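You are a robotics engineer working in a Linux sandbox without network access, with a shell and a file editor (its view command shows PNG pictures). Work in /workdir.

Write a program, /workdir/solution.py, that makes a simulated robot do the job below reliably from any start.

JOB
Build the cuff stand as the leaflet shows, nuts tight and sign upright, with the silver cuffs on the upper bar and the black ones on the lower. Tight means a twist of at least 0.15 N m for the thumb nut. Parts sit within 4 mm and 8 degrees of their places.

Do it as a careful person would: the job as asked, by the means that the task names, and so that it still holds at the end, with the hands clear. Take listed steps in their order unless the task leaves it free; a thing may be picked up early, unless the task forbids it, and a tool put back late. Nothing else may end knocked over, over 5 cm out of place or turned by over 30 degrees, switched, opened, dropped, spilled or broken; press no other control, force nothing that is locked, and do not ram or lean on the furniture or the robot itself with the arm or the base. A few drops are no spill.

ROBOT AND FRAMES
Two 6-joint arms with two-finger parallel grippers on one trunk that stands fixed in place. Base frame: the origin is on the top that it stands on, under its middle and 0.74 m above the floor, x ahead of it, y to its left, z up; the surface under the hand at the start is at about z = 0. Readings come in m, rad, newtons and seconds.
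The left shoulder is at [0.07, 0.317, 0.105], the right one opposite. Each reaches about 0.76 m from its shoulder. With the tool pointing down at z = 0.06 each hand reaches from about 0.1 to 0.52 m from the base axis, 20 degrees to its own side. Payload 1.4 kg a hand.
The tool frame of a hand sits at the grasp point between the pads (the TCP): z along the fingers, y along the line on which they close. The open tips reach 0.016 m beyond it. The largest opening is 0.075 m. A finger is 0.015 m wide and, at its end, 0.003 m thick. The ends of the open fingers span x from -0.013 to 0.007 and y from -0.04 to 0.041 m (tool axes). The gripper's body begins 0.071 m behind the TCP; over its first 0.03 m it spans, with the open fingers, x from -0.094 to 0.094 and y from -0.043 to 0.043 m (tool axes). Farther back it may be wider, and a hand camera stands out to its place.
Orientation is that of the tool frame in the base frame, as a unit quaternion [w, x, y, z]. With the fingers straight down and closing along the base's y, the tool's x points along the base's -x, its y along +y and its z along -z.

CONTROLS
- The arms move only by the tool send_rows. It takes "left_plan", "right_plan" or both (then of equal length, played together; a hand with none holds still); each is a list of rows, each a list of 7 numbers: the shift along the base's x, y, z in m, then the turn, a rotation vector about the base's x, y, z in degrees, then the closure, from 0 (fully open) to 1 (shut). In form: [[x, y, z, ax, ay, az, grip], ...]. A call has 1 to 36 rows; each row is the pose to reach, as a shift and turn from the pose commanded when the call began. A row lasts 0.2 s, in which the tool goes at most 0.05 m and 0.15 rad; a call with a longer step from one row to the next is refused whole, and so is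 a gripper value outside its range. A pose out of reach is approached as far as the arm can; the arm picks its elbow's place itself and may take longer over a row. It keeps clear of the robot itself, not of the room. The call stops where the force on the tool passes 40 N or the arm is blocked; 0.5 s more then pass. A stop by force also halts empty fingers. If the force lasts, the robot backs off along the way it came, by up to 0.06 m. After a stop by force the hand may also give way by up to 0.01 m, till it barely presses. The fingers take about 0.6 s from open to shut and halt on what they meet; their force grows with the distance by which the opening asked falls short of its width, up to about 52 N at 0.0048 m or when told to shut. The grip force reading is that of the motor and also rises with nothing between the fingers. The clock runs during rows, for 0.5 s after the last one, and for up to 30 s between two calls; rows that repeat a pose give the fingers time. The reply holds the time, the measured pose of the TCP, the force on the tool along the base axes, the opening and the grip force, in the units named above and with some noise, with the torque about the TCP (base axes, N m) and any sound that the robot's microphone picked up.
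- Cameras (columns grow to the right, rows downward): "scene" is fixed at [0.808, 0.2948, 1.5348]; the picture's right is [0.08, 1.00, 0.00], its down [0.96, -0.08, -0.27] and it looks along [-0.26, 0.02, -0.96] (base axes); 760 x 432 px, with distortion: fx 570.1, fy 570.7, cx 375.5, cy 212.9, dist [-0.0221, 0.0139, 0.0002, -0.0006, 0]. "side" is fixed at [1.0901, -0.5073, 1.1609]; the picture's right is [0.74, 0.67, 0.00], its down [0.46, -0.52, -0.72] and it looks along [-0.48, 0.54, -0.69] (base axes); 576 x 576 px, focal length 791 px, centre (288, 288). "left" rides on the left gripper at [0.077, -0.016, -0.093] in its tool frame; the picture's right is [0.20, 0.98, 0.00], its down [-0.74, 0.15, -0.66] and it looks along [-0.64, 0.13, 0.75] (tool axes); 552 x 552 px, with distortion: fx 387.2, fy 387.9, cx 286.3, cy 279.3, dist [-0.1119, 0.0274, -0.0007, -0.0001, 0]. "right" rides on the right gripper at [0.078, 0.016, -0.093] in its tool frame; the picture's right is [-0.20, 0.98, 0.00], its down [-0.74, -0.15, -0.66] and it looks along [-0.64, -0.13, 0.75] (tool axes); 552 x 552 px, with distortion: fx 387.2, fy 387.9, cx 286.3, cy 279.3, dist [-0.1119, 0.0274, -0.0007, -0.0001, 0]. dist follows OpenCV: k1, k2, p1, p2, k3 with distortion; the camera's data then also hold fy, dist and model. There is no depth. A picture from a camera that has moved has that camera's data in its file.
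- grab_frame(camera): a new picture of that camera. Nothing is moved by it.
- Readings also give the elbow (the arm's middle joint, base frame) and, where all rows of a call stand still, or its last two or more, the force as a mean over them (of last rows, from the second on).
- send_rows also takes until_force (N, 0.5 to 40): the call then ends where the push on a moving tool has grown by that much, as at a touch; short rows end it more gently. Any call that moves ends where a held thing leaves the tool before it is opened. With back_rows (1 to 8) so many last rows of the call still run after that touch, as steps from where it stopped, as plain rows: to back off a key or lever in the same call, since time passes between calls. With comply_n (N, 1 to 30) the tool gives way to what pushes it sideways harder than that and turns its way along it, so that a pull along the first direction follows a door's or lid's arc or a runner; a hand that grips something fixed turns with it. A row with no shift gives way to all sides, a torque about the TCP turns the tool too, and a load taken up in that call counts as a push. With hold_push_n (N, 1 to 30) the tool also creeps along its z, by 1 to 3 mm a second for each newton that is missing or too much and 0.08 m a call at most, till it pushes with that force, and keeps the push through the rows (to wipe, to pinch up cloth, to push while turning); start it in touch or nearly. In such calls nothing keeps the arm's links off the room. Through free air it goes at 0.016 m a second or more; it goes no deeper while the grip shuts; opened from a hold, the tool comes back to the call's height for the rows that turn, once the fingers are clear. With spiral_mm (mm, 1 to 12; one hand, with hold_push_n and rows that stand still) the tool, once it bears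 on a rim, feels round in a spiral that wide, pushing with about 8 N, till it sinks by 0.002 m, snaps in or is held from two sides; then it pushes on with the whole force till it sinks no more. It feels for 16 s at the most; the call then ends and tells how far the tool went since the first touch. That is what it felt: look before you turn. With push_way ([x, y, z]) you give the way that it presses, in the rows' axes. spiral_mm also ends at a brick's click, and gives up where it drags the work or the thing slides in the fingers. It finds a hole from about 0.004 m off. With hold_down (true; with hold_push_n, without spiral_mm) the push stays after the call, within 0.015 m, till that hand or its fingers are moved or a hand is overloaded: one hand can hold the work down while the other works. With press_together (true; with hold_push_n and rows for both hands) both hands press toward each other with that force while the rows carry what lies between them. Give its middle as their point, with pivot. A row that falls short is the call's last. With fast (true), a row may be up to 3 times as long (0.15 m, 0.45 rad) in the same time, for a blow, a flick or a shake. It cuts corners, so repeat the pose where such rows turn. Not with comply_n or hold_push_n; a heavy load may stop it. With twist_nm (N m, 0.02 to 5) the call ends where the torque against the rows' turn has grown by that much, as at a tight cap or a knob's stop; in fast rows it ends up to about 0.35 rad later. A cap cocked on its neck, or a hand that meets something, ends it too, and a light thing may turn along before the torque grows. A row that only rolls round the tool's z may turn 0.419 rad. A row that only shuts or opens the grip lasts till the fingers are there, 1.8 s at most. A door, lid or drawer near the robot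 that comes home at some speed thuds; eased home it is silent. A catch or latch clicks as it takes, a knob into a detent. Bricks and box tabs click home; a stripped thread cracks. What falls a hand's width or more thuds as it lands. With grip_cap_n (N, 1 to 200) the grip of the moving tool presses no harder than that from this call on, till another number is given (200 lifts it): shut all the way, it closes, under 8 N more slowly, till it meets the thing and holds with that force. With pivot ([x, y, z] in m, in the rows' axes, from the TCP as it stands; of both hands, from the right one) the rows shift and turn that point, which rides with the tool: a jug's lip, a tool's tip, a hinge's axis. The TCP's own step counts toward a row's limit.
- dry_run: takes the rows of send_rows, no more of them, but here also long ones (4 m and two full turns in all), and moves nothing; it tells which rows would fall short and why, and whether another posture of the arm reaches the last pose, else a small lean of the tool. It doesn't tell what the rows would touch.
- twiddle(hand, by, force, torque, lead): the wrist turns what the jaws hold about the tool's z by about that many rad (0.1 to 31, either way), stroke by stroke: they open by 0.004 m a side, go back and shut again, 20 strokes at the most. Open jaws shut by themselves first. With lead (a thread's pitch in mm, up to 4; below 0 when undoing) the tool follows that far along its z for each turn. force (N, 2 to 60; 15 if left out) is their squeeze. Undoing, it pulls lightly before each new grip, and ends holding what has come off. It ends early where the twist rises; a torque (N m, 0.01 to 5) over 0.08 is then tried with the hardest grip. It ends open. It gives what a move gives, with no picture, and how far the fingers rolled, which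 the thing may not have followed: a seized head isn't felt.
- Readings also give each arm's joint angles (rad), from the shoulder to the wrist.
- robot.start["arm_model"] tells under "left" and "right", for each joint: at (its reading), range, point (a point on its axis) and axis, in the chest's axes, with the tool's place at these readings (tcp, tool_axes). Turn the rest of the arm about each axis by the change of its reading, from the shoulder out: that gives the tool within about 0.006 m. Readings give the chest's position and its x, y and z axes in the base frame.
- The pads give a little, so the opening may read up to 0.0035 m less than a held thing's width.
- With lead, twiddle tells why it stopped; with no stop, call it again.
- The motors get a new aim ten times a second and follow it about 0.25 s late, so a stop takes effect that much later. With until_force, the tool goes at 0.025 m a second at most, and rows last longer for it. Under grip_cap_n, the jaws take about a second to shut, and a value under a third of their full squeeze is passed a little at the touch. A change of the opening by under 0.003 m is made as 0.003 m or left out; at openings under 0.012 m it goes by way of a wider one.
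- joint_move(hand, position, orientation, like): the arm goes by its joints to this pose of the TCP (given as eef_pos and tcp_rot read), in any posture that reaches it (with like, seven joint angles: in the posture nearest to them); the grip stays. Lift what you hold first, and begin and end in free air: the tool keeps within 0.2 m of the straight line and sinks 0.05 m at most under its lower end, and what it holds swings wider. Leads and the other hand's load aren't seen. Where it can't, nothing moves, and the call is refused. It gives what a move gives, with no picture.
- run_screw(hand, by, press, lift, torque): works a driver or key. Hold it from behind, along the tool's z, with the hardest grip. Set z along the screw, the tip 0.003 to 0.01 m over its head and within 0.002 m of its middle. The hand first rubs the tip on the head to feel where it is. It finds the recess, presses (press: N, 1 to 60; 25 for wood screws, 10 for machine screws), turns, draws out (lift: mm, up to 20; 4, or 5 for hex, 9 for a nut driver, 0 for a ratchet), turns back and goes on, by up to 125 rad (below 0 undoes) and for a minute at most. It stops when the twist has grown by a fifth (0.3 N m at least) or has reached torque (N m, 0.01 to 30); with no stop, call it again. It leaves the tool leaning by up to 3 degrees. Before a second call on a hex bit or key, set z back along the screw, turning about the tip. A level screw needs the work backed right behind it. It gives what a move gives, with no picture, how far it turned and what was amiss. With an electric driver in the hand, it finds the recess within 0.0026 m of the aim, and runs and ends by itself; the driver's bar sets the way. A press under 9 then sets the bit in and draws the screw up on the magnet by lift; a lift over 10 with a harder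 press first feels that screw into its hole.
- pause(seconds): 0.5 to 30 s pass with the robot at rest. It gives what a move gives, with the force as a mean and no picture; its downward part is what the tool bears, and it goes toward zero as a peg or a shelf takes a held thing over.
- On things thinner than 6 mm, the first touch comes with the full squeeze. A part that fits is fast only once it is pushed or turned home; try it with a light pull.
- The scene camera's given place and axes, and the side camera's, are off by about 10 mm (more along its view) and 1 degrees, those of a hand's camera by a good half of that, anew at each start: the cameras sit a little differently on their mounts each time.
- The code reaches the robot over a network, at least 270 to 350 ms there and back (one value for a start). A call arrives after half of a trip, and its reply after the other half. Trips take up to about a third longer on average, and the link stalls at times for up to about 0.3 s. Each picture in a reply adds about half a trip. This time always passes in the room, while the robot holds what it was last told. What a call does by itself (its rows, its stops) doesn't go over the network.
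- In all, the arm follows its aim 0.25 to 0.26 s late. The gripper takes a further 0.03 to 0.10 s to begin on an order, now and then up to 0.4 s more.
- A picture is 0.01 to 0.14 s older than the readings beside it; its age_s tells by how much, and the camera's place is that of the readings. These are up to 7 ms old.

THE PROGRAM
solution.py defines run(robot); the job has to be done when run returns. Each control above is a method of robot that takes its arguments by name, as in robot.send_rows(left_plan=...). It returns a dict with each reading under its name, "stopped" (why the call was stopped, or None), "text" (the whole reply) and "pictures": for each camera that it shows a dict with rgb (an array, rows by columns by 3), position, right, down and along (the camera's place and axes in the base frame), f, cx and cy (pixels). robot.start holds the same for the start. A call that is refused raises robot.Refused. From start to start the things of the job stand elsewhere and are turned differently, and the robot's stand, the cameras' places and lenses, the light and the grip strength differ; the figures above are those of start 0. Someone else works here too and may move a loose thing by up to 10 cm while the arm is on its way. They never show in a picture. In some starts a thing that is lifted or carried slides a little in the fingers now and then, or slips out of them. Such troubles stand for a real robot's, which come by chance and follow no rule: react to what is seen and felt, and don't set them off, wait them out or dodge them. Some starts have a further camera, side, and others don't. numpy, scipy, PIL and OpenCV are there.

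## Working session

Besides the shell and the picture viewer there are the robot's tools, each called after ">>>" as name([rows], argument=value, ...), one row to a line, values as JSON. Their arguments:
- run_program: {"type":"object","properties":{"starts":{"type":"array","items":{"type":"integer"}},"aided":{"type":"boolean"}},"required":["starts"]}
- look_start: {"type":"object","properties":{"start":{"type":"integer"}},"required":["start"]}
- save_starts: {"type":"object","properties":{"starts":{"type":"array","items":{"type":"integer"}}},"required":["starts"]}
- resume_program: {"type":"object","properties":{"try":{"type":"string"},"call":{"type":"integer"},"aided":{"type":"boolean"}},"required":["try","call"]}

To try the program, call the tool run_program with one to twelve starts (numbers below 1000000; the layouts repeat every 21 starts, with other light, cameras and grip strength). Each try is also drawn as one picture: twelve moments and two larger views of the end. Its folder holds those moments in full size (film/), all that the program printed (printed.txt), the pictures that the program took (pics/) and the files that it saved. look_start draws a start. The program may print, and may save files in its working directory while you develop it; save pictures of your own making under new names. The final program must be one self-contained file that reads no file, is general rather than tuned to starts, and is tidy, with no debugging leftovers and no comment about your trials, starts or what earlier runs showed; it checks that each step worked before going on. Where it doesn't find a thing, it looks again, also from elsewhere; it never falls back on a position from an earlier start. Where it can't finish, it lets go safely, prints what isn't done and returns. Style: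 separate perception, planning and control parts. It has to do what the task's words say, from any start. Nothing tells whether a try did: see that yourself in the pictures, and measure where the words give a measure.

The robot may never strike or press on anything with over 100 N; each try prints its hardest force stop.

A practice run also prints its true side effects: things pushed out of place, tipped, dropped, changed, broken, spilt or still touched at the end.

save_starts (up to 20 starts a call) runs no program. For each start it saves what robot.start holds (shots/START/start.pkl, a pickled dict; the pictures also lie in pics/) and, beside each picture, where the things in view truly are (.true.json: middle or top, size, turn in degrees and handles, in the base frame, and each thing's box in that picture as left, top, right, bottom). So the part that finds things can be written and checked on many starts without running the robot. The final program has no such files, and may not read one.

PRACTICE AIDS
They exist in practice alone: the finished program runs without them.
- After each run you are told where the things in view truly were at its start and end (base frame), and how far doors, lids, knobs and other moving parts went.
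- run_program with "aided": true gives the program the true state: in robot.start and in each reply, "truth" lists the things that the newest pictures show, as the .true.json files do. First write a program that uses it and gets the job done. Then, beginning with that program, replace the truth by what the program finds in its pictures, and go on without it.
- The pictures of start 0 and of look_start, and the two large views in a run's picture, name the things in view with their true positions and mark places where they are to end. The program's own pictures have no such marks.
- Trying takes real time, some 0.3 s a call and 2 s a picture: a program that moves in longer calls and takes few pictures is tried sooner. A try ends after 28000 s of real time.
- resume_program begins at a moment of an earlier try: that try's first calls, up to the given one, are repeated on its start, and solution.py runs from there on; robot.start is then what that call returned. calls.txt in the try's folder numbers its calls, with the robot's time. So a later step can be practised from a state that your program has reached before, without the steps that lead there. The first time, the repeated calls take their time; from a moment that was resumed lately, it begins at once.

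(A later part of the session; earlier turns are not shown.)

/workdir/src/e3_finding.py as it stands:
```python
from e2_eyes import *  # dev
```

```bash
cd /workdir && cat src/e_belief.py src/e2_eyes.py src/g_control.py
```

```text
from c_vision import *  # dev


# ----------------------------------------------------------------------------------------------
# Perception: one Kalman filter over the arm's errors, the cameras' places and the things' poses
# ----------------------------------------------------------------------------------------------

def adjoint(T):
    """Carries a small motion from a pose's own axes to those that the pose is given in."""
    A = np.kron(np.eye(2), T[:3, :3])
    A[:3, 3:] = np.cross(T[:3, 3], T[:3, :3].T).T
    return A


def level_spread(T, shifts_mm, turns_deg):
    """Like spread, but given along the world's axes for a thing at T."""
    A = np.kron(np.eye(2), T[:3, :3].T)
    return A @ spread(shifts_mm, turns_deg) @ A.T


class Frame:
    """A pose, with its small motion for a change in each of the filter's unknowns."""

    def __init__(self, T, gain):
        self.T, self.gain = T, gain

    def __matmul__(self, other):
        T, gain = (other.T, other.gain) if isinstance(other, Frame) else (other, 0)
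        return Frame(self.T @ T, adjoint(inverse(T)) @ self.gain + gain)

    def inverse(self):
        return Frame(inverse(self.T), -adjoint(self.T) @ self.gain)


class Body:
    """Something with a pose of its own, which is given in its parent's axes or the world's."""

    def __init__(self, name, kind, slot):
        self.name, self.kind, self.slot = name, kind, slot
        self.T = self.parent = None


class Belief:
    OFFSET_DOUBT = np.array([1.5, 1.5, 1.5, 2.5, 2.5, 2.5]) * DEG
    FLEX = np.array([0, 0.05, 0.05, 0.4, 0.4, 0.4]) * DEG
    PLAY = np.array([0, 0, 0, 0.1, 0.1, 0.1]) * DEG
    WOBBLE = np.array([0.08, 0.05, 0.06, 0.12, 0.12, 0.12]) * DEG

    def __init__(self, arm, posture):
        self.arm, self.posture, self.opening, self.load = arm, posture, FULL_OPENING, 0.0
        self.errors = np.array([np.zeros(6), self.FLEX, self.PLAY, np.zeros(6)])
        self.P = np.diag(np.r_[self.OFFSET_DOUBT, 0.7 * self.FLEX, 0.8 * self.PLAY, self.WOBBLE] ** 2)
        self.bodies = []
        self.hand = Body('hand', None, None)
        self.foot, self.camera = self.add('foot'), self.add('camera')
        self.place(self.foot, pose(arm.foot), spread((8, 5, 3), (0.5, 0.8, 0.3)))
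        self.place(self.camera, CAMERA_MOUNT, spread((3, 4, 5.5), 0.4), self.hand)

    def add(self, name, kind=None):
        body = Body(name, kind, slice(len(self.P), len(self.P) + 6))
        self.P = np.pad(self.P, (0, 6))
        self.bodies.append(body)
        return body

    def __getitem__(self, name):
        return next(body for body in self.bodies if body.name == name)

    def things(self):
        return [body for body in self.bodies if body.kind and body.T is not None]

    def place(self, body, T, covariance, parent=None):
        """Forgets all about the body and starts from this pose."""
        body.T, body.parent = T, parent
        self.P[body.slot], self.P[:, body.slot] = 0, 0
        self.loosen(body, covariance)

    def loosen(self, body, covariance):
        self.P[body.slot, body.slot] += covariance

    def attach(self, body, parent):
        """From now on the body moves with that parent, or with nothing."""
        frame = self.frame(body) if parent is None else self.between(parent, body)
        change = np.eye(len(self.P))
        change[body.slot] = frame.gain
        self.P = change @ self.P @ change.T
        body.T, body.parent = frame.T, parent

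    def arrive(self, posture):
        """A new reading of the joints; the more a joint has turned, the less its wobble is known."""
        turned = np.abs(posture - self.posture)
        kept = np.r_[np.ones(18), np.exp(-turned / 0.05 - turned.max() / 0.3), np.ones(len(self.P) - 24)]
        self.P *= np.outer(kept, kept)
        self.P[18:24, 18:24] += np.diag(self.WOBBLE ** 2 * (1 - kept[18:24] ** 2))
        self.errors[3] *= kept[18:24]
        self.posture = posture

    def _error_terms(self, postures):
        torques = self.arm.weight_torques(postures, self.load)
        return np.stack([np.ones_like(torques), torques, np.tanh(torques / 0.05), np.ones_like(torques)], axis=-2)

    def true_postures(self, readings):
        return readings + (self._error_terms(readings) * self.errors).sum(-2)

    def readings_for(self, postures):
        guess = 2 * postures - self.true_postures(postures)
        return guess + postures - self.true_postures(guess)

    @property
    def stand(self):
        """Carries the arm's own axes to the world's."""
        return self.foot.T @ pose(-self.arm.foot)

    def frame(self, body):
        gain = np.zeros((6, len(self.P)))
        if body is self.hand:
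            tools = self.arm.forward(self.true_postures(self.posture) + 1e-5 * np.eye(7, 6, -1))
            joints = np.array([motion_between(tools[0], T) / 1e-5 for T in tools[1:]]).T
            gain[:, :24] = np.hstack([joints * terms for terms in self._error_terms(self.posture)])
            return self.frame(self.foot) @ pose(-self.arm.foot) @ Frame(tools[0], gain)
        gain[:, body.slot] = np.eye(6)
        own = Frame(body.T, gain)
        return own if body.parent is None else self.frame(body.parent) @ own

    def between(self, origin, body):
        return self.frame(origin).inverse() @ self.frame(body)

    def where(self, body):
        if body is self.hand:
            return self.stand @ self.arm.forward(self.true_postures(self.posture))
        return body.T if body.parent is None else self.where(body.parent) @ body.T

    def doubt(self, frame):
        return frame.gain @ self.P @ frame.gain.T

    def spot_doubt(self, body, origin=None):
        """How far the body's origin may be off, in the world or from another body."""
        frame = self.frame(body) if origin is None else self.between(origin, body)
        return np.sqrt(np.trace(self.doubt(frame)[:3, :3]))

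    def observe(self, frame, T, information):
        """Takes in that the frame is at T, as surely as the information matrix says."""
        weight = information @ np.linalg.inv(np.eye(6) + self.doubt(frame) @ information)
        blend_in = self.P @ frame.gain.T @ weight
        change = blend_in @ motion_between(frame.T, T)
        self.P = self.P - blend_in @ frame.gain @ self.P
        self.P = (self.P + self.P.T) / 2
        self.errors += change[:24].reshape(4, 6)
        for body in self.bodies:
            if body.T is not None:
                body.T = nudged(body.T, change[body.slot])
from e_belief import *  # dev


# ----------------------------------------------------------------------------------------------
# Perception: what the hand camera tells about things whose places are roughly known
# ----------------------------------------------------------------------------------------------

class Eyes:
    def __init__(self, robot, belief):
        self.robot, self.belief = robot, belief
        self.picture = None

    def snap(self):
        belief = self.belief
        self.picture = Picture(self.robot.grab_frame(camera='left')['pictures']['left'])
        belief.arrive(belief.arm.backward(self.picture.given_pose @ inverse(CAMERA_MOUNT)))
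        self.hand, self.fingers = hand_shape(belief.opening)

    def screens(self, body):
        """What may hide the body, in the camera's axes."""
        belief = self.belief
        eye = inverse(belief.where(belief.camera))
        others = [(other.kind.shape, eye @ belief.where(other), 0.7 * MM) for other in belief.things()
                  if other is not body and other.kind is not BOARD]
        return [(self.hand, inverse(belief.camera.T), 0.8 * MM), *others]

    def share_in_view(self, body):
        """How much of the body's edges should show in the picture."""
        T, shape = self.belief.between(self.belief.camera, body).T, body.kind.shape
        if not self.picture.contains(self.picture.project(carry(T, shape.points))).any():
            return 0.0
        shown = len(Sight(self.picture, shape, T, self.screens(body)).points)
        return shown / max(len(shape.seen_from(inverse(T)[:3, 3])), 1)

    def see_fingers(self):
        frame = self.belief.between(self.belief.camera, self.belief.hand)
        match = match_edges(self.picture, self.fingers, frame.T, self.belief.doubt(frame) + spread(0.3, 0.1))
        note('fingers', match, frame)  # dev
        if match.share > 0.6:
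            self.belief.observe(frame, match.T, floored(match.information, spread(0.1, 0.03)))

    def see(self, body, slack=None):
        """Whether the body shows about where it is believed to be; if so, the belief is sharpened.

        Slack is the covariance of a move that it may have made since it was last seen."""
        belief, kind, screens = self.belief, body.kind, self.screens(body)
        frame = belief.between(belief.camera, body)
        doubt = 2 * belief.doubt(frame) + spread(0.5, 0.2)
        match, moved = match_edges(self.picture, kind.shape, frame.T, doubt, screens), 0
        if slack is not None:
            other = match_edges(self.picture, kind.shape, frame.T, doubt + slack, screens)
            off = motion_between(frame.T, other.T)
            surprise = off @ floored(other.information, doubt) @ off
            if surprise > 12 and (other.share > match.share + 0.04 or not plausible(frame.T, match.T, doubt)):
                note('(tight)', match, frame)  # dev
                match, moved = other, slack
        seen = match.share > 0.55 and match.count > 15 and plausible(frame.T, match.T, doubt + moved)
        note(body.name, match, frame, seen, belief)  # dev
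        if seen:
            belief.loosen(body, moved)
            belief.observe(frame, match.T, floored(match.information, kind.blur))
        return seen


def plausible(expected, T, covariance):
    off = motion_between(expected, T)
    return off @ np.linalg.solve(covariance, off) < 20


def floored(information, covariance):
    """The information that is left when a further error is reckoned with."""
    return information @ np.linalg.inv(np.eye(6) + covariance @ information)


def note(name, match, frame, seen=None, belief=None):  # dev
    K = np.repeat([1000, 57.3], 3)  # dev
    print('      see', name, seen, 'share %.2f n %d' % (match.share, match.count), 'off', np.round(motion_between(frame.T, match.T) * K, 1), '' if belief is None else 'sd %s' % np.round(np.sqrt(np.diag(belief.doubt(frame))) * K, 1))  # dev
from f_planning import *  # dev
VERBOSE = True  # dev


# ----------------------------------------------------------------------------------------------
# Control: rows for the left hand. Postures and poses are the true ones, as the belief has them
# ----------------------------------------------------------------------------------------------

def read_pose(reply, side='left'):
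    return pose(reply[f'{side}_eef_pos'], Rotation.from_quat(np.roll(reply[f'{side}_tcp_rot'], -1)).as_matrix())


class Hand:
    ROW_SHIFT, ROW_TURN, MOST_ROWS = 0.045, 0.14, 36
    SOFTNESS = 1 / np.array([300, 300, 300, 13, 13, 13])

    def __init__(self, robot, belief):
        self.robot, self.belief, self.arm = robot, belief, belief.arm
        self._read(robot.start)
        self._take_measured_pose()
        self.asked_opening, self.squeeze = belief.opening, 200

    def _read(self, reply):
        self.reply = reply
        self.belief.arrive(self.arm.backward(read_pose(reply)))
        self.belief.opening = reply['left_width']

    def _take_measured_pose(self):
        self.aim, self.target, self.trim = read_pose(self.reply), self.belief.posture, np.zeros(6)

    @property
    def T(self):
        return self.belief.where(self.belief.hand)

    @property
    def wanted(self):
        """The pose that the tool was last sent to."""
        return self.belief.stand @ self.arm.forward(self.belief.true_postures(self.target))

    @property
    def posture(self):
        return self.belief.true_postures(self.belief.posture)

    def posture_for(self, T):
        return self.arm.backward(inverse(self.belief.stand) @ T)

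    def play(self, readings, opening=None, push=0.0, **stops):
        """One row for each posture, given as the joints are to read it. Tells whether a stop came."""
        if opening not in (None, self.asked_opening):
            readings, self.asked_opening = [self.target, *readings], opening
        readings, closure = np.array(readings), np.clip(1 - self.asked_opening / FULL_OPENING, 0, 1)
        load = self.belief.load - push / 9.81
        sag = self.SOFTNESS * (self.arm.weight_torques(readings, load) - self.arm.weight_torques(readings, 0))
        aims = self.arm.forward(readings + self.trim - sag)
        for first in range(0, len(aims), self.MOST_ROWS):
            part = slice(first, first + self.MOST_ROWS)
            rows = [[*(T[:3, 3] - self.aim[:3, 3]), *rotation_vector(T[:3, :3] @ self.aim[:3, :3].T) / DEG, closure]
                    for T in aims[part]]
            reply = self.robot.send_rows(left_plan=np.array(rows).tolist(), grip_cap_n=self.squeeze, **stops)
            self._read(reply)
            if VERBOSE: print('     >', len(rows), 'rows t', reply['time'], 'trail', np.round(motion_between(self.arm.forward(readings[part][-1]), read_pose(reply))[:3] @ read_pose(reply)[:3, :3].T * 1000, 1), np.round((self.belief.posture - readings[part][-1]) / DEG, 1), 'F', reply['left_contact_force'], 'T', reply['left_torque'], 'w', reply['left_width'], reply['left_grip_force'], *[l for l in reply['text'].split('\n') if not l.startswith(('left_', 'right_', 'chest', 'time', 'left joints allow'))])  # dev
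            self.aim, self.target = aims[part][-1], readings[part][-1]
            if reply['stopped'] or 'as far as the arm can' in reply['text']:
                self._take_measured_pose()
                if stops and reply['stopped']:
                    return True
                raise Trouble(f"the arm was stopped ({reply['stopped'] or 'out of reach'})")
        return False

    def paced(self, corners, pace):
        """Rows that lead through these postures, starting and ending gently."""
        fine = np.vstack([corners[0], *(np.linspace(a, b, int(np.abs(b - a).max() / 0.01) + 2)[1:]
                                        for a, b in zip(corners, corners[1:]))])
        tools = self.arm.forward(fine)
        moved = np.linalg.norm(np.diff(tools[:, :3, 3], axis=0), axis=1)
        turned = np.linalg.norm(np.diff(tools[:, :3, :3], axis=0), axis=(1, 2)) / np.sqrt(2)
        way = np.r_[0, np.cumsum(np.maximum(moved / self.ROW_SHIFT, turned / self.ROW_TURN) / pace + 1e-9)]
        count = int(way[-1] + 2.7)
        speeds = np.minimum(np.minimum(np.arange(count), np.arange(count)[::-1]) * 0.4 + 0.4, 1)
        marks = np.cumsum(speeds) / speeds.sum() * way[-1]
        return np.stack([np.interp(marks, way, joint) for joint in fine.T], axis=1)

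    def follow(self, postures, pace=0.95, opening=None):
        """Moves straight in the joints' space from posture to posture, slowing down at each."""
        corners = [self.target, *self.belief.readings_for(np.array(postures))]
        self.play(np.vstack([self.paced(pair, pace) for pair in zip(corners, corners[1:])]), opening)

    def line(self, *poses, pace=0.3, opening=None, push=0.0, **stops):
        """Moves the tool along straight lines through the poses."""
        steps = [blend(A, B, share) for A, B in zip((self.wanted, *poses), poses) for share in np.linspace(0, 1, 7)[1:]]
        postures = self.posture_for(np.array(steps))
        if np.isnan(postures).any():
            raise Trouble('a pose is out of reach')
        return self.play(self.paced([self.target, *self.belief.readings_for(postures)], pace), opening, push, **stops)

    def learn_trim(self, share=0.6):
        """In free air: from now on, lead the soft joints by a share of what they trail."""
        self.trim = np.clip(self.trim + share * (self.target - self.belief.posture), -0.05, 0.05)

    def settle(self, T, within=0.9 * MM, tries=3):
        """Brings the tool to the pose in free air."""
        self.line(T)
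        for _ in range(tries):
            distance, angle = apart(self.T, T)
            if distance < within and angle < within / 0.08:
                break
            self.learn_trim(0.7)
            self.line(T)

    def grip(self, opening, squeeze=200):
        self.squeeze = squeeze
        self.play([self.target], opening)
```

```bash
cd /workdir && cat src/f_planning.py
```

```text
from e3_finding import *  # dev


# ----------------------------------------------------------------------------------------------
# Planning: what is in the way, how to hold a part, where to look from, and how to get there
# ----------------------------------------------------------------------------------------------

Grasp = namedtuple('Grasp', 'T width opening cost')
Plan = namedtuple('Plan', 'cost grasp way')
NO_PLAN = Plan(np.inf, None, None)
JOINT_REACH = np.array([0.45, 0.45, 0.35, 0.25, 0.2, 0.13])
BACK_OFF, LIFT, LET_GO, STROKE_STEP = 0.045, 0.035, 0.009, 6 * DEG
HOLE_OPENING, HOLE_GRIP = 0.069, (TALL_Y - SHORT_Y - HOLE) * MM


class Room:
    """The things that the arm has to keep clear of."""

    def __init__(self, belief, placed):
        self.belief, self.arm, self.stand, self.placed = belief, belief.arm, belief.stand, placed
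        self.solids = [(solid, inverse(T), carry(T, solid.corners).min(0), carry(T, solid.corners).max(0))
                       for shape, T in placed for solid in shape.solids]

    def plus(self, placed):
        return Room(self.belief, self.placed + placed)

    def gaps(self, centres, radii, horizon=0.04):
        """For each set of balls, its least distance from anything, the table included."""
        low, high = (centres - radii[:, None]).min(1) - horizon, (centres + radii[:, None]).max(1) + horizon
        gaps = np.minimum(low[:, 2] + horizon, horizon)
        for solid, back, least, most in self.solids:
            near = ((low < most) & (high > least)).all(1)
            if near.any():
                gaps[near] = np.minimum(gaps[near], (solid.distance(carry(back, centres[near])) - radii).min(1))
        return gaps

    def side_gaps(self, kind, poses):
        """For a part lying at each pose, its least distance from the things around it."""
        raised = Room(self.belief, [(shape, shift(z=1) @ T) for shape, T in self.placed if shape is not BOARD.shape])
        return raised.gaps(carry(shift(z=1) @ poses, kind.balls[:, :3]), kind.balls[:, 3])

    def clearances(self, postures, openings, held=None):
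        """How far the fingers, and how far all the rest, are from touching anything."""
        tools = self.stand @ self.arm.forward(postures)
        links, thick = self.arm.link_balls(postures)
        links = carry(self.stand, links)
        riders = PALM_BALLS if held is None else np.vstack([PALM_BALLS, held])
        centres = carry(tools, riders[:, :3])
        outer = slice(len(PALM_BALLS) - 3, None)
        own = np.linalg.norm(centres[:, outer, None] - links[:, None, :14], axis=-1) - riders[outer, 3:] - thick[:14]
        rest = np.min([self.gaps(centres, riders[:, 3]), self.gaps(links[:, 3:], thick[3:]), own.min((1, 2)) + 0.01], 0)
        return self.gaps(carry(tools, opened_fingers(openings)), FINGER_BALLS[:, 3]), rest

    def postures(self, tools):
        return self.arm.backward(inverse(self.stand) @ tools)

    def joint_strain(self, moves):
        """For each row of tool poses, a cost of coming near the joints' ends."""
        room = self.arm.room(self.postures(moves)).min(-1)
        return np.where(room > 2 * DEG, 2 * np.exp(-np.abs(room) / (5 * DEG)), np.inf)

    def space_strain(self, moves, openings):
        """For each row of tool poses, a cost of coming near things."""
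        count, length = moves.shape[:2]
        gaps = self.clearances(self.postures(moves).reshape(-1, 6), np.repeat(openings, length))
        fingers, rest = (gap.reshape(count, length).min(1) for gap in gaps)
        strain = 2 * np.exp(-np.abs(fingers) / (2 * MM)) + 4 * np.exp(-np.abs(rest) / (6 * MM))
        return np.where((fingers > 0.7 * MM) & (rest > 4 * MM), strain, np.inf)

    def hides(self, point, eyes):
        """For each eye, whether something stands between it and the point."""
        line = point + (eyes - point)[:, None] * np.linspace(0.25, 0.9, 14)[:, None]
        return self.gaps(line, np.zeros(14)) < 0.006


def cheapest(floors, extra, enough=12, batch=60):
    """Costs floors + extra(indices), worked out only for the likeliest candidates; else infinite."""
    costs = np.full(len(floors), np.inf)
    order = np.argsort(floors)[:min(np.isfinite(floors).sum(), 4000)]
    for first in range(0, len(order), batch):
        chosen = order[first:first + batch]
        if (costs <= floors[chosen[0]] + (first > 500) * 10).sum() >= enough:
            break
        costs[chosen] = floors[chosen] + extra(chosen)
    return costs


def taking(tools):
    """The poses on the way to each grasp and up from it."""
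    return np.stack([tools @ shift(z=-BACK_OFF), tools @ shift(z=-BACK_OFF / 2), tools @ shift(z=-0.01), tools,
                     shift(z=LIFT) @ tools], axis=-3)


def leaving(way, grasps):
    """The poses that bring a part along its way with each grasp, and the hand back from its end."""
    tools = np.array(way) @ grasps[..., None, :, :]
    return np.concatenate([tools, tools[..., -1:, :, :] @ shifts(z=[-12, -35])], axis=-3)


def imagined(base):
    """For each step on a base at that pose: its ways, and the shapes that stand by then."""
    places, built = {'base': base}, [(BASE.shape, base)]
    for step in LEAFLET:
        way = places[step.seat] @ step.way
        yield step, [way @ twin for twin in step.kind.twins], built
        places[step.name], built = way[-1], built + [(step.kind.shape, way[-1])]


class Router:
    """Grows a tree of postures from each end till the two meet. Near the ends it needs less margin."""
    RAISED = np.array([0, -0.35, 1.35, 0.9, np.pi / 2, 0])

    def __init__(self, room, start, goal, opening, held, margin):
        self.room, self.ends, self.opening, self.held, self.margin = room, np.array([start, goal]), opening, held, margin
        self.end_gaps = np.minimum(self.gaps(self.ends), margin)

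    def gaps(self, postures):
        return np.minimum(*self.room.clearances(postures, np.full(len(postures), self.opening), self.held))

    def advance(self, a, b):
        """How far one gets going straight from a to b: b itself, a posture on the way, or None."""
        postures = np.linspace(a, b, int(np.abs(b - a) @ JOINT_REACH / 0.012) + 2)
        away = np.linalg.norm((postures[:, None] - self.ends) * JOINT_REACH, axis=2)
        needed = np.minimum(self.margin, (self.end_gaps - 1 * MM + 0.3 * self.margin * away / 0.04).min(1))
        for first in range(0, len(postures), 24):
            blocked = np.flatnonzero(self.gaps(postures[first:first + 24]) < needed[first:first + 24])
            if len(blocked):
                return postures[first + blocked[0] - 2] if first + blocked[0] > 3 else None
        return b

    def guess(self, random, end, width):
        """A posture to try: the end's pose backed off and lifted, or one between the ends and raised."""
        while True:
            if random.random() < 0.35:
                T = self.room.arm.forward(end) @ shift(z=-0.1 * random.random())
                posture = self.room.arm.backward(shift(z=0.12 * random.random()) @ T)
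            else:
                posture = end + random.choice([0, 0.25, 0.5]) * (self.ends.sum(0) - 2 * end)
                posture = posture + random.random() * (self.RAISED - posture) * [0, 1, 1, 1, 0.6, 0.3]
            posture = posture + random.standard_normal(6) * random.random() * width / JOINT_REACH
            if self.room.arm.room(posture) > 4 * DEG:
                return posture

    def search(self, random, tries):
        trees = [[[end]] for end in self.ends]

        def grow(tree, aim):
            path = min(tree, key=lambda path: np.linalg.norm((path[-1] - aim) * JOINT_REACH))
            reached = self.advance(path[-1], aim)
            if reached is not None:
                tree.append([*path, reached])
            return reached

        if grow(trees[0], trees[1][0][0]) is trees[1][0][0]:
            return self.ends[1:]
        for k in range(tries):
            reached = grow(trees[k % 2], self.guess(random, self.ends[k % 2], 0.02 + 0.1 * k / tries))
            if reached is not None and grow(trees[1 - k % 2], reached) is reached:
                return self.shortened(trees[0][-1] + trees[1][-1][-2::-1])
        return None

    def shortened(self, path):
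        kept = [0]
        while kept[-1] < len(path) - 1:
            here = kept[-1]
            kept.append(next((k for k in range(len(path) - 1, here + 1, -1)
                              if self.advance(path[here], path[k]) is path[k]), here + 1))
        return np.array(path)[kept[1:]]


class Planner:
    def __init__(self, belief):
        self.belief, self.arm = belief, belief.arm
        self.fixtures = []
        self.random = np.random.default_rng(1)
        self.pools = {}

    def keep_out(self, board, other_hand):
        """The leaflet's corner behind the board, the trunk, the arm's own foot and the other arm."""
        corners = carry(board, BOARD.shape.corners)
        rear, edge = corners[:, 0].min(), max(corners[:, 1].mean() + 0.03, self.arm.foot[1] + 0.1)
        self.fixtures = [
            (Shape([box((-200, 0), 600, (0, 300))], spacing=500), shift(rear - 0.01, edge + 0.3) @ turn(Y, -27 * DEG)),
            (Shape([prism(12, [(0, 100), (90, 100)]), prism(12, [(0, 50), (900, 50)])], spacing=500), pose()),
            (Shape([box((-40, 45), 204, (0, 8)), prism(12, [(0, 100), (60, 100)])], spacing=500), pose(self.arm.foot)),
            (Shape([box((-110, 400), 150, (-300, 130))], spacing=500), other_hand)]

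    def margin(self):
        """The clearance to keep on the way, which is wider as long as the arm's errors are unknown."""
        return 0.018 + 1.5 * self.belief.spot_doubt(self.belief.hand, self.belief['base'])

    def room(self, *leave_out):
        belief = self.belief
        placed = [(body.kind.shape, belief.where(body)) for body in belief.things()
                  if body.parent is not belief.hand and body not in leave_out]
        return Room(belief, self.fixtures + placed)

    def pool(self, kind):
        """Many grasps of a part in which only the pads come near it."""
        if kind not in self.pools:
            tools, widths, costs = kind.grasps(self.random, 5000)
            openings = np.minimum(widths + self.random.choice([9, 14, 20], len(widths)) * MM, FULL_OPENING)
            fingers = kind.shape.distance(carry(tools, opened_fingers(widths + 4 * MM))) - FINGER_BALLS[:, 3]
            palm = (kind.shape.distance(carry(tools, PALM_BALLS[:, :3])) - PALM_BALLS[:, 3]).min(1)
            costs = costs + 4 * np.exp(-np.abs(palm) / (4 * MM)) + 2 * np.exp(-(openings - widths) / (6 * MM))
            good = (fingers.min(1) > 1 * MM) & (palm > 3 * MM)
            if kind.rests:
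                ups = np.unique(np.round([(rest @ twin)[2] for rest in kind.rests for twin in kind.twins], 5), axis=0)
                balls = np.concatenate([opened_fingers(openings), np.tile(PALM_BALLS[:, :3], (len(tools), 1, 1))], 1)
                balls, radii = carry(tools, balls), np.r_[FINGER_BALLS[:, 3], PALM_BALLS[:, 3] + 5 * MM]
                good &= np.max([(balls @ up[:3] + up[3] - radii).min(1) for up in ups], axis=0) > 1.5 * MM
            self.pools[kind] = Grasp(tools[good], widths[good], openings[good], costs[good])
        return self.pools[kind]

    def transfer(self, kind, start, ways, room):
        """The best plan to take a part at start and bring it along one of the ways."""
        pool, ways = self.pool(kind), np.array(ways)
        takes = taking(start @ pool.T)
        usable = np.flatnonzero(np.isfinite(room.joint_strain(takes)))
        usable = self.random.permutation(usable)[:20000 // len(ways)]
        leaves = np.array([leaving(way, pool.T[usable]) for way in ways])
        floors = pool.cost[usable] + room.joint_strain(takes[usable]) + room.joint_strain(leaves)

        def extra(chosen):
            way, k = np.unravel_index(chosen, floors.shape)
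            strain = room.space_strain(takes[usable[k]], pool.opening[usable[k]])
            go = np.isfinite(strain)
            if go.any():
                strain[go] += room.space_strain(leaves[way[go], k[go]], pool.width[usable[k[go]]] + LET_GO)
            return strain

        costs = cheapest(floors.ravel(), extra, 3)
        if not np.isfinite(costs).any():
            return NO_PLAN
        way, k = np.unravel_index(costs.argmin(), floors.shape)
        return Plan(costs.min(), Grasp(*(field[usable[k]] for field in pool)), ways[way])

    def best_grasps(self, kind, moves, openings, room, count=40):
        """The pool's indices that serve best for one of the stacks of moves, and their costs."""
        pool = self.pool(kind)
        floors = pool.cost + room.joint_strain(moves)
        floors = floors + self.random.random(floors.shape)
        flat, openings = moves.reshape(-1, *moves.shape[2:]), np.tile(openings, len(moves))
        costs = cheapest(floors.ravel(), lambda k: room.space_strain(flat[k], openings[k]), 2 * count)
        costs = costs.reshape(floors.shape).min(0)
        best = np.argsort(costs)[:min(count, np.isfinite(costs).sum())]
        return best, costs[best]

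    def free_rests(self, kind, room, count=250):
        """Poses in which a part could lie on a free, handy place of the board."""
        board, tries = self.belief.where(self.belief['board']), 25 * count
        spots = board @ shifts(self.random.uniform(-400, 400, tries), self.random.uniform(-150, 150, tries))
        rests = spots @ turns(Z, self.random.uniform(-np.pi, np.pi, tries)) @ kind.rests[0]
        corners = carry(inverse(board) @ rests, kind.shape.corners)
        reach = np.linalg.norm(rests[:, :2, 3] - self.arm.foot[:2], axis=1)
        rests = rests[(np.abs(corners[..., :2]) < [0.405, 0.155]).all((1, 2)) & (reach > 0.17) & (reach < 0.46)]
        return rests[room.side_gaps(kind, rests) > 0.018][:count]

    def from_rest(self, kind, indices, costs):
        """For these grasps of the pool, the twins with which they come from above at a part that lies."""
        twins = np.array(kind.twins)
        which, twin = np.nonzero((kind.rests[0] @ twins @ self.pool(kind).T[indices, None])[..., 2, 2] < -0.5)
        keep = self.random.permutation(len(which))[:120]
        return indices[which[keep]], twins[twin[keep]], costs[which[keep]]

    def regrasp(self, kind, start, ways, room, later):
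        """A plan that lays a part down where, in the later room, it can be taken anew for one of the ways."""
        pool, rests = self.pool(kind), self.free_rests(kind, later)
        ways = np.array(ways)[self.random.permutation(len(ways))[:6]]
        sides = [self.from_rest(kind, *self.best_grasps(kind, moves, openings, around, 80)) for moves, openings, around in (
            (taking(start @ pool.T)[None], pool.opening, room),
            (np.array([leaving(way, pool.T) for way in ways]), pool.width + LET_GO, later))]
        best = NO_PLAN
        if not (len(rests) and all(len(indices) for indices, _, _ in sides)):
            return best
        moves = [taking(rests[:, None] @ twins @ pool.T[indices]) for indices, twins, _ in sides]
        floors = [costs + room.joint_strain(move) for (_, _, costs), move in zip(sides, moves)]
        for k in np.argsort(floors[0].min(1) + floors[1].min(1))[:40]:
            first, last = (cheapest(floor[k], lambda i: around.space_strain(move[k, i], pool.opening[indices[i]]), 1, 20)
                           for (indices, _, _), move, floor, around in zip(sides, moves, floors, (room, later)))
            if first.min() + last.min() < best.cost:
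                index, twin, _ = (field[first.argmin()] for field in sides[0])
                way = np.array([shift(z=LIFT) @ rests[k] @ twin, rests[k] @ twin])
                best = Plan(first.min() + last.min(), Grasp(*(field[index] for field in pool)), way)
        return best

    def take_strain(self, body, room):
        """How hard it is to pick up a part, going by its tenth best grasp."""
        pool = self.pool(body.kind)
        costs = self.best_grasps(body.kind, taking(body.T @ pool.T)[None], pool.opening, room, 10)[1]
        return costs[-1] if len(costs) == 10 else np.inf

    def stand_strain(self, base):
        """Builds the stand in thought on a base at that pose: how hard the hardest steps would be."""
        bare = self.room(*(body for body in self.belief.things() if body.kind not in (BOARD, HOLDER)))
        costs = []
        for step, ways, built in imagined(base):
            if step.kind not in (SIGN, NUT):
                pool = self.pool(step.kind)
                moves = np.array([leaving(way, pool.T) for way in ways])
                found = self.best_grasps(step.kind, moves, pool.width + LET_GO, bare.plus(built), 20)[1]
                costs.append(found[-1] if len(found) == 20 else 10)
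        return np.linalg.norm(costs)

    def base_move(self, count=6000):
        """A plan that brings the base to where the stand can be built with ease, slot toward the arm."""
        belief, random = self.belief, self.random
        start, board = belief.where(belief['base']), belief.where(belief['board'])
        room, foot = self.room(belief['base']), belief.foot.T[:3, 3]
        bearing, reach = random.uniform(-55, 35, count) * DEG, random.uniform(0.23, 0.36, count)
        skew = random.choice([-1, 1], count) * random.uniform(20, 68, count) * DEG
        goals = turns(Z, bearing + skew - np.pi / 2)
        goals[:, :3, 3] = np.c_[foot[:2] + reach[:, None] * np.c_[np.cos(bearing), np.sin(bearing)],
                                np.full(count, BOARD_TOP + BASE_HEIGHT)]
        over = (np.abs(carry(inverse(board) @ goals, BASE.shape.corners)[..., :2]) - [0.42, 0.17]).max((1, 2))
        gaps = room.side_gaps(BASE, goals)
        costs = (((np.abs(skew) - 48 * DEG) / (18 * DEG)) ** 2 + ((reach - 0.3) / 0.05) ** 2 + np.maximum(over, 0) / 0.02
                 + np.linalg.norm(goals[:, :2, 3] - start[:2, 3], axis=1) / 0.15 + 3 * np.exp(-np.abs(gaps) / 0.015))
        order = [k for k in np.argsort(costs) if gaps[k] > 0.008 and over[k] < 0.04]
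        plans = []
        for k in order[:400]:
            if any(apart(goals[k], plan.way[-1])[0] < 0.03 and apart(goals[k], plan.way[-1])[1] < 0.2 for plan in plans):
                continue
            plan = self.base_carry(start, goals[k], room)
            if plan.grasp:
                plans.append(plan._replace(cost=plan.cost + costs[k] + self.stand_strain(goals[k])))
                if len(plans) == 4:
                    break
        return min(plans, key=lambda plan: plan.cost, default=NO_PLAN)

    def base_carry(self, start, goal, room):
        """The lowest way for the base, held with a fingertip in each of its holes."""
        best, shares = NO_PLAN, np.linspace(0, 1, 17)
        twist = wrap(heading(goal[:3, 0]) - heading(start[:3, 0]))
        for angle in (twist, twist - np.copysign(2 * np.pi, twist)):
            path = turns(Z, heading(start[:3, 0]) + shares * angle)
            path[:, :3, 3] = goal[:3, 3] + (1 - shares[:, None]) * (start[:3, 3] - goal[:3, 3]) * [1, 1, 0]
            for grasp, shallow in BASE.hole_grasps:
                for lift in (0.015, 0.03, 0.065, 0.08):
                    way = np.array([start, *(shift(z=lift) @ path), goal])
                    tools = np.array([shift(z=0.03) @ start, *way, shift(z=0.03) @ goal])[None] @ grasp
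                    cost = room.joint_strain(tools)[0] + lift / 0.03 + shallow
                    if cost < best.cost and room.gaps(carry(way[1:-1], BASE.balls[:, :3]), BASE.balls[:, 3]).min() > 0.01:
                        cost += room.space_strain(tools, [HOLE_OPENING])[0]
                        if cost < best.cost:
                            best = Plan(cost, Grasp(grasp, HOLE_GRIP, HOLE_OPENING, 0), way)
        return best

    def nut_stroke(self, nut):
        """The widest clockwise swing of the tool about a nut's centre, and where to come in and out."""
        room, post, best = self.room(nut), nut.parent, []
        heights = post.kind.body + BAR_WIDTH + NUT_HEIGHT / 2 + np.array([1, THREAD])
        centres = shifts(*(carry(self.belief.where(post), heights[:, None] * Z * MM) / MM).T)
        swing = turns(Z, np.arange(2 * np.pi, -2 * np.pi, -STROKE_STEP))
        for tilt in (0, 15, 25, 32, 38, 44):
            tools = swing @ shift(z=0.0035) @ turn(Y, (180 - tilt) * DEG) @ shift(x=0.0003, z=-0.01)
            moves = centres @ tools[:, None]
            good = room.joint_strain(moves) < 1
            good[good] = room.space_strain(moves[good], np.full(good.sum(), 0.036)) < 2.5
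            ends = np.flatnonzero(np.diff(np.r_[0, good, 0])).reshape(-1, 2)
            for first, last in ends:
                if min(last - first, 24) > len(best) + 2:
                    spare = max(last - first - 24, 0) // 2
                    best = tools[first + spare:last - spare]
        if len(best) < 5:
            raise Trouble('no room to turn the nut')
        return best, room.joint_strain(centres @ best[:, None] @ shift(z=-0.03)).argmin()

    def viewpoint(self, point, near, opening, distance=0.17, target=None, held=None, count=600):
        """A posture close to near in which the hand camera sees the point past the fingertips."""
        random, room = self.random, self.room()
        tools = (turns(Z, random.uniform(-np.pi, np.pi, count)) @ turns(Y, random.uniform(-70, 15, count) * DEG)
                 @ turn(Y, np.pi))
        rays = unit(np.c_[random.uniform(-0.1, 0.15, count), random.uniform(-0.42, -0.22, count), np.ones(count)])
        ranges = distance * random.uniform(0.9, 1.5, count)
        seen = carry(self.belief.camera.T, rays * ranges[:, None])
        tools[:, :3, 3] = point - np.einsum('nij,nj->ni', tools[:, :3, :3], seen)
        postures, eyes = room.postures(tools), (tools @ self.belief.camera.T)[:, :3, 3]
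        floors = (room.joint_strain(tools[:, None]) + 2 * ranges / distance + 2 * (1 - unit(eyes - point)[:, 2])
                  + 5 * np.linalg.norm((np.nan_to_num(postures) - near) * JOINT_REACH, axis=1))
        others, margin = self.room(target), self.margin()

        def extra(k):
            gaps = np.minimum(*room.clearances(postures[k], np.full(len(k), opening), held))
            return np.where(gaps > min(margin, 0.039), 3.0 * others.hides(point, eyes[k]), np.inf)

        costs = cheapest(floors, extra, 1)
        if not np.isfinite(costs).any():
            raise Trouble('no place to look from')
        return postures[costs.argmin()]

    def route(self, start, goal, opening, held=None):
        """Postures that lead from start to goal, well clear of everything where there is room."""
        wide = min(self.margin(), 0.039)
        for margin, tries in ((wide, 100), (0.7 * wide, 200), (0.4 * wide, 500)):
            corners = Router(self.room(), start, goal, opening, held, margin).search(self.random, tries)
            if corners is not None:
                return corners
        raise Trouble('no free way for the arm')
```

```bash
cd /workdir && cat src/h_skills.py src/i_job.py
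```

```text
from g_control import *  # dev


# ----------------------------------------------------------------------------------------------
# Control: the skills, each of which looks before it acts and checks afterwards
# ----------------------------------------------------------------------------------------------

PROBES = [(0, 0), (-1, 0), (1, 0), (0, 0.8), (0, -0.8), (-2, 0), (2, 0), (-3, 0), (3, 0)]
NUT_OPENING, STIFF, TIGHT = 0.035, 0.12, 0.3


class Worker:
    def __init__(self, robot):
        arm = Arm(robot.start['arm_model']['left'], np.array(robot.start['chest position']))
        self.belief = Belief(arm, arm.backward(read_pose(robot.start)))
        self.eyes, self.planner = Eyes(robot, self.belief), Planner(self.belief)
        self.hand = Hand(robot, self.belief)
        self.held = None

    def held_balls(self):
        if self.held:
            return np.c_[carry(self.held.T, self.held.kind.balls[:, :3]), self.held.kind.balls[:, 3]]

    def travel(self, posture, opening=None):
        if np.isnan(posture).any():
            raise Trouble('a pose is out of reach')
        widest = max(self.belief.opening, opening or 0)
        self.hand.trim *= 0
        self.hand.follow(self.planner.route(self.hand.posture, posture, widest, self.held_balls()), opening=opening)

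    def look(self, *bodies):
        """Takes a picture; tells for each body whether it shows where it is believed to be."""
        belief, eyes = self.belief, self.eyes
        eyes.snap()
        if not self.held and belief.opening > 0.03:
            eyes.see_fingers()
        if belief['base'] not in bodies and eyes.share_in_view(belief['base']) > 0.15:
            eyes.see(belief['base'])
        return [eyes.see(body) for body in bodies]

    def look_at(self, body, distance=0.17):
        point = carry(self.belief.where(body), body.kind.shape.corners.mean(0))
        self.travel(self.planner.viewpoint(point, self.hand.posture, self.belief.opening, distance, body, self.held_balls()))
        return self.look(body)[0]

    def take(self, body, grasp):
        """Grips a part, lifts it a little, and sees how it sits in the fingers."""
        belief, hand = self.belief, self.hand
        self.travel(hand.posture_for(belief.where(body) @ grasp.T @ shift(z=-BACK_OFF)), grasp.opening)
        if not self.look(body)[0]:
            raise Trouble(f'the {body.name} is not where it was')
        hand.settle(belief.where(body) @ grasp.T @ shift(z=-0.02), 1.5 * MM, 1)
        hand.line(belief.where(body) @ grasp.T)
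        hand.grip(0, body.kind.squeeze)
        if not -0.005 < belief.opening - grasp.width < 0.002:
            raise Trouble(f'the fingers did not close on the {body.name}')
        self.hold(body, grasp)
        hand.line(shift(z=LIFT) @ hand.wanted)
        self.check_hold()

    def hold(self, body, grasp):
        """The part now rides with the hand; closing has brought it square between the pads."""
        belief = self.belief
        belief.attach(body, belief.hand)
        self.held, belief.load = body, body.kind.weight
        belief.loosen(body, self.in_fingers((0.5, 3, 0.5), (3, 0.5, 3)))
        frame = belief.between(belief.hand, body) @ grasp.T
        belief.observe(frame, pose(), np.linalg.inv(spread((50, 0.4, 50), (1, 50, 1))))

    def in_fingers(self, shifts_mm, turns_deg):
        """A spread of the held part that is given in the tool's axes."""
        A = adjoint(inverse(self.held.T))
        return A @ spread(shifts_mm, turns_deg) @ A.T

    def check_hold(self, *others):
        """Looks how the held part sits, allowing for a slide."""
        self.belief.loosen(self.held, self.in_fingers(0.1, 0.1))
        self.look(*others)
        if not self.eyes.see(self.held, self.in_fingers((4, 0.3, 4), (1, 6, 1))):
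            raise Trouble(f'the {self.held.name} does not show in the fingers')

    def tool_for(self, T):
        """The tool's pose that puts the held part at T."""
        return T @ inverse(self.held.T)

    def let_go(self, seat=None):
        """Opens the fingers a little and backs them away."""
        belief, hand, body = self.belief, self.hand, self.held
        belief.load = 0.0
        hand.grip(min(belief.opening + LET_GO + 0.002, FULL_OPENING))
        belief.attach(body, seat)
        belief.loosen(body, spread(1, 2))
        self.held = None
        hand.line(hand.wanted @ shift(z=-0.035))

    def set_down(self, way):
        self.travel(self.hand.posture_for(self.tool_for(way[0])))
        self.check_hold()
        self.hand.settle(self.tool_for(shift(z=0.005) @ way[-1]), 1.5 * MM, 1)
        self.hand.line(self.tool_for(shift(z=-0.001) @ way[-1]))
        self.let_go()

    def carry_base(self, plan):
        belief, hand, base = self.belief, self.hand, self.belief['base']
        self.travel(hand.posture_for(shift(z=0.03) @ base.T @ plan.grasp.T), plan.grasp.opening)
        for _ in range(4):
            if not self.look(base)[0]:
                raise Trouble('the base is not where it was')
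            hand.settle(shift(z=0.004) @ base.T @ plan.grasp.T)
            self.look(base)
            hand.line(shift(z=-0.008) @ base.T @ plan.grasp.T)
            sunk = -(hand.T @ inverse(plan.grasp.T) - base.T)[2, 3]
            print('sunk', sunk)  # dev
            hand.grip(0, BASE.squeeze)
            if abs(belief.opening - plan.grasp.width) < 0.003:
                break
            hand.line(shift(z=0.02) @ base.T @ plan.grasp.T, opening=plan.grasp.opening)
        else:
            raise Trouble('the fingertips did not get into the holes of the base')
        belief.attach(base, belief.hand)
        self.held, belief.load = base, BASE.weight
        hand.line(self.tool_for(plan.way[1]))
        hand.line(*map(self.tool_for, plan.way[2:-1]), pace=0.5)
        hand.line(self.tool_for(shift(z=0.001) @ plan.way[-1]))
        belief.load = 0.0
        hand.line(self.tool_for(plan.way[-1]), opening=plan.grasp.opening)
        self.held = None
        belief.place(base, plan.way[-1], spread((4, 4, 0.3), (0.2, 0.2, 3)))
        hand.line(shift(z=0.04) @ hand.wanted)
        if not self.look(base)[0]:
            raise Trouble('the base is not where it was put')

    def shortfall(self, seat, place):
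        """How far the held part is from a place on the seat, in the seat's axes."""
        return (inverse(self.belief.where(seat)) @ self.belief.where(self.held) - place)[:3, 3]

    def insert(self, seat, way):
        """Lowers the held part into or over its seat, trying places around the aim till it enters."""
        belief, hand = self.belief, self.hand
        above, near, _, home = way[:4]
        probe = min(0.006, near[2, 3] - home[2, 3] - 0.002)

        def tool(place, lower=0.0):
            return self.tool_for(belief.where(seat) @ shift(z=-lower) @ place)

        self.travel(hand.posture_for(tool(above)))
        self.check_hold(seat)
        across = unit((inverse(belief.where(seat)) @ hand.T)[:3, 1] * [1, 1, 0])
        for ahead, aside in PROBES:
            off = pose((ahead * np.cross(Z, across) + aside * across) * 2 * MM)
            hand.settle(tool(off @ near))
            self.check_hold(seat)
            print('near', ahead, aside, self.shortfall(seat, off @ near) * 1000)  # dev
            hand.line(tool(off @ near, 0.003 + probe), pace=0.1)
            short = self.shortfall(seat, shift(z=-0.003 - probe) @ near)
            print('entered', short * 1000)  # dev
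            if short[2] < probe / 2:
                hand.line(tool(off @ home, 0.003), pace=0.2)
                print('home', self.shortfall(seat, home) * 1000)  # dev
                self.check_hold(seat)
                print('home', self.shortfall(seat, home) * 1000)  # dev
                if self.shortfall(seat, home)[2] < 0.002:
                    hand.line(tool(off @ home, 0.001))
                    return
            hand.line(tool(off @ near, -0.002))
        raise Trouble(f'the {self.held.name} does not go in')

    def slide_on(self, bar, way):
        """Slides the held cuff over the end of a bar to its place, and lowers it till it hangs."""
        belief, hand = self.belief, self.hand

        def tool(place):
            return self.tool_for(belief.where(bar) @ place)

        belief.loosen(bar.parent, spread(0.3, 1))
        self.travel(hand.posture_for(tool(way[0])))
        self.check_hold(bar)
        for place in way[1:4]:
            for _ in range(3):
                hand.settle(tool(place), 1.2 * MM, 1)
                self.check_hold(bar)
                print('off', self.shortfall(bar, place) * 1000, motion_between(belief.where(bar) @ place, belief.where(self.held))[3:] / DEG)  # dev
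                if np.linalg.norm(self.shortfall(bar, place)) < 0.0025:
                    break
            else:
                raise Trouble(f'the {self.held.name} does not slide on')
        hand.line(tool(way[4]), pace=0.1)

    def screw_down(self, nut, post):
        """Turns a nut down its stud, stroke by stroke, till it sits on the bar and bears the twist."""
        belief, hand = self.belief, self.hand
        (stroke, door), twists = self.planner.nut_stroke(nut), []
        descent = shift(z=-PITCH * MM * (len(stroke) - 1) * STROKE_STEP / (2 * np.pi))
        home = (post.kind.body + BAR_WIDTH + NUT_HEIGHT / 2) * MM

        def tools(first, last):
            return pose(belief.where(nut)[:3, 3]) @ stroke[np.linspace(first, last, abs(last - first) // 3 + 2, dtype=int)]

        self.travel(hand.posture_for(tools(door, door)[0] @ shift(z=-0.03)), NUT_OPENING)
        self.look(nut)
        hand.line(tools(door, door)[0])
        hand.line(*tools(door, 0), pace=0.95)
        stiff = False
        for count in range(round(1.5 * THREAD * MM / -descent[2, 3])):
            if stiff or count % 4 == 0:
                belief.loosen(post, spread(0.1, (0.1, 0.1, 1)))
                belief.loosen(nut, spread(0.5, 0.3))
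                self.look(nut)
                print('STROKE', count, nut.T[:3, 3] * 1000, home)  # dev
                hand.line(tools(0, 0)[0])
            if stiff and nut.T[2, 3] < home + 0.002 and self.bears_twist(belief.where(nut)[:3, 3], np.median(twists)):
                break
            hand.squeeze = NUT.squeeze
            hand.line(*tools(0, len(stroke) - 1), pace=0.95, opening=0, push=1)
            twists.append(hand.reply['left_torque'][2])
            stiff = twists[-1] > np.median(twists) + STIFF
            nut.T = nut.T if stiff else descent @ nut.T
            hand.line(*tools(len(stroke) - 1, 0), pace=0.95, opening=NUT_OPENING)
        else:
            raise Trouble(f'the {nut.name} does not get tight')
        hand.line(*tools(0, door), pace=0.95, opening=NUT_OPENING)
        hand.line(hand.wanted @ shift(z=-0.03))

    def bears_twist(self, centre, friction):
        """With the hardest grip, twists the nut on by small steps; tells whether it has stood firm."""
        hand = self.hand
        hand.grip(0)
        for _ in range(12):
            hand.line(pose(centre) @ turn(Z, -2 * DEG) @ pose(-centre) @ hand.wanted)
            if hand.reply['left_torque'][2] > friction + TIGHT:
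                return True
        hand.grip(NUT_OPENING)
        return False
from h_skills import *  # dev


# ----------------------------------------------------------------------------------------------
# The job
# ----------------------------------------------------------------------------------------------

class Job(Worker):
    def __init__(self, robot):
        super().__init__(robot)
        self.done = []

    def survey(self):
        belief, hand = self.belief, self.hand
        hand.follow([np.r_[max(hand.posture[0], -20 * DEG), hand.posture[1:]]], pace=0.6)
        self.look_at(belief['base'], 0.24)
        waiting = [body for body in belief.things() if body.kind is not BOARD]
        while waiting:
            body = min(waiting, key=lambda body: apart(belief.where(body), hand.T)[0])
            self.look_at(body, 0.22)
            waiting.remove(body)
            waiting = [other for other in waiting if not (self.eyes.share_in_view(other) > 0.8 and self.eyes.see(other))]

    def place_base(self):
        plan = self.planner.base_move()
        if not plan.grasp:
            raise Trouble('no way to turn the base')
        self.carry_base(plan)

    def loose(self, kind):
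        return [body for body in self.belief.things() if body.kind is kind and body.parent is None]

    def make_room(self):
        """Lays aside the parts that the growing stand would hem in."""
        base, planner = self.belief['base'], self.planner
        last_steps = {step.kind: (ways, built) for step, ways, built in imagined(base.T) if step.kind.rests}
        for kind, (ways, built) in last_steps.items():
            for body in self.loose(kind):
                later = planner.room(body).plus(built)
                if apart(body.T, base.T)[0] < 0.25 and planner.take_strain(body, later) > 4:
                    plan = planner.regrasp(kind, body.T, ways, planner.room(body), later)
                    print('aside', body.name, planner.take_strain(body, later), plan.cost)  # dev
                    if plan.grasp:
                        self.take(body, plan.grasp)
                        self.set_down(plan.way)
                        self.look(body)

    def fetch(self, step):
        """Takes up a part for the step, in a grasp that serves it; gives the way in the seat's axes."""
        belief, planner = self.belief, self.planner
        for _ in range(4):
            seat = belief.where(belief[step.seat])
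            ways = [seat @ step.way @ twin for twin in step.kind.twins]
            loose = [body for body in belief.things() if body.kind is step.kind and body.parent is None]
            plan, body = min(((planner.transfer(step.kind, body.T, ways, planner.room(body)), body) for body in loose),
                             key=lambda pair: pair[0].cost)
            print('direct', plan.cost)  # dev
            if plan.cost > 4 and step.kind.rests:
                detour, other = min(((planner.regrasp(step.kind, body.T, ways, *[planner.room(body)] * 2), body) for body in loose),
                                    key=lambda pair: pair[0].cost)
                print('detour', detour.cost)  # dev
                if detour.cost + 2 < plan.cost:
                    self.take(other, detour.grasp)
                    self.set_down(detour.way)
                    self.look(other)
                    continue
            if not plan.grasp:
                raise Trouble(f'no way to take the {step.name}')
            self.take(body, plan.grasp)
            return inverse(seat) @ plan.way
        raise Trouble(f'no way to take the {step.name}')

    def fit(self, step):
        belief, seat = self.belief, self.belief[step.seat]
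        way = self.fetch(step)
        body = self.held
        (self.slide_on if isinstance(step.kind, Cuff) else self.insert)(seat, way)
        if step.kind is NUT:
            self.hand.line(*(self.tool_for(belief.where(seat) @ T) for T in way[4:]), pace=0.6, push=2)
        self.let_go(seat)
        belief.place(body, step.way[-1], spread(1.5, 2), seat)
        body.name = step.name
        self.look(body)
        print('fitted', motion_between(step.way[-1], body.T) * np.repeat([1000, 57.3], 3))  # dev
```

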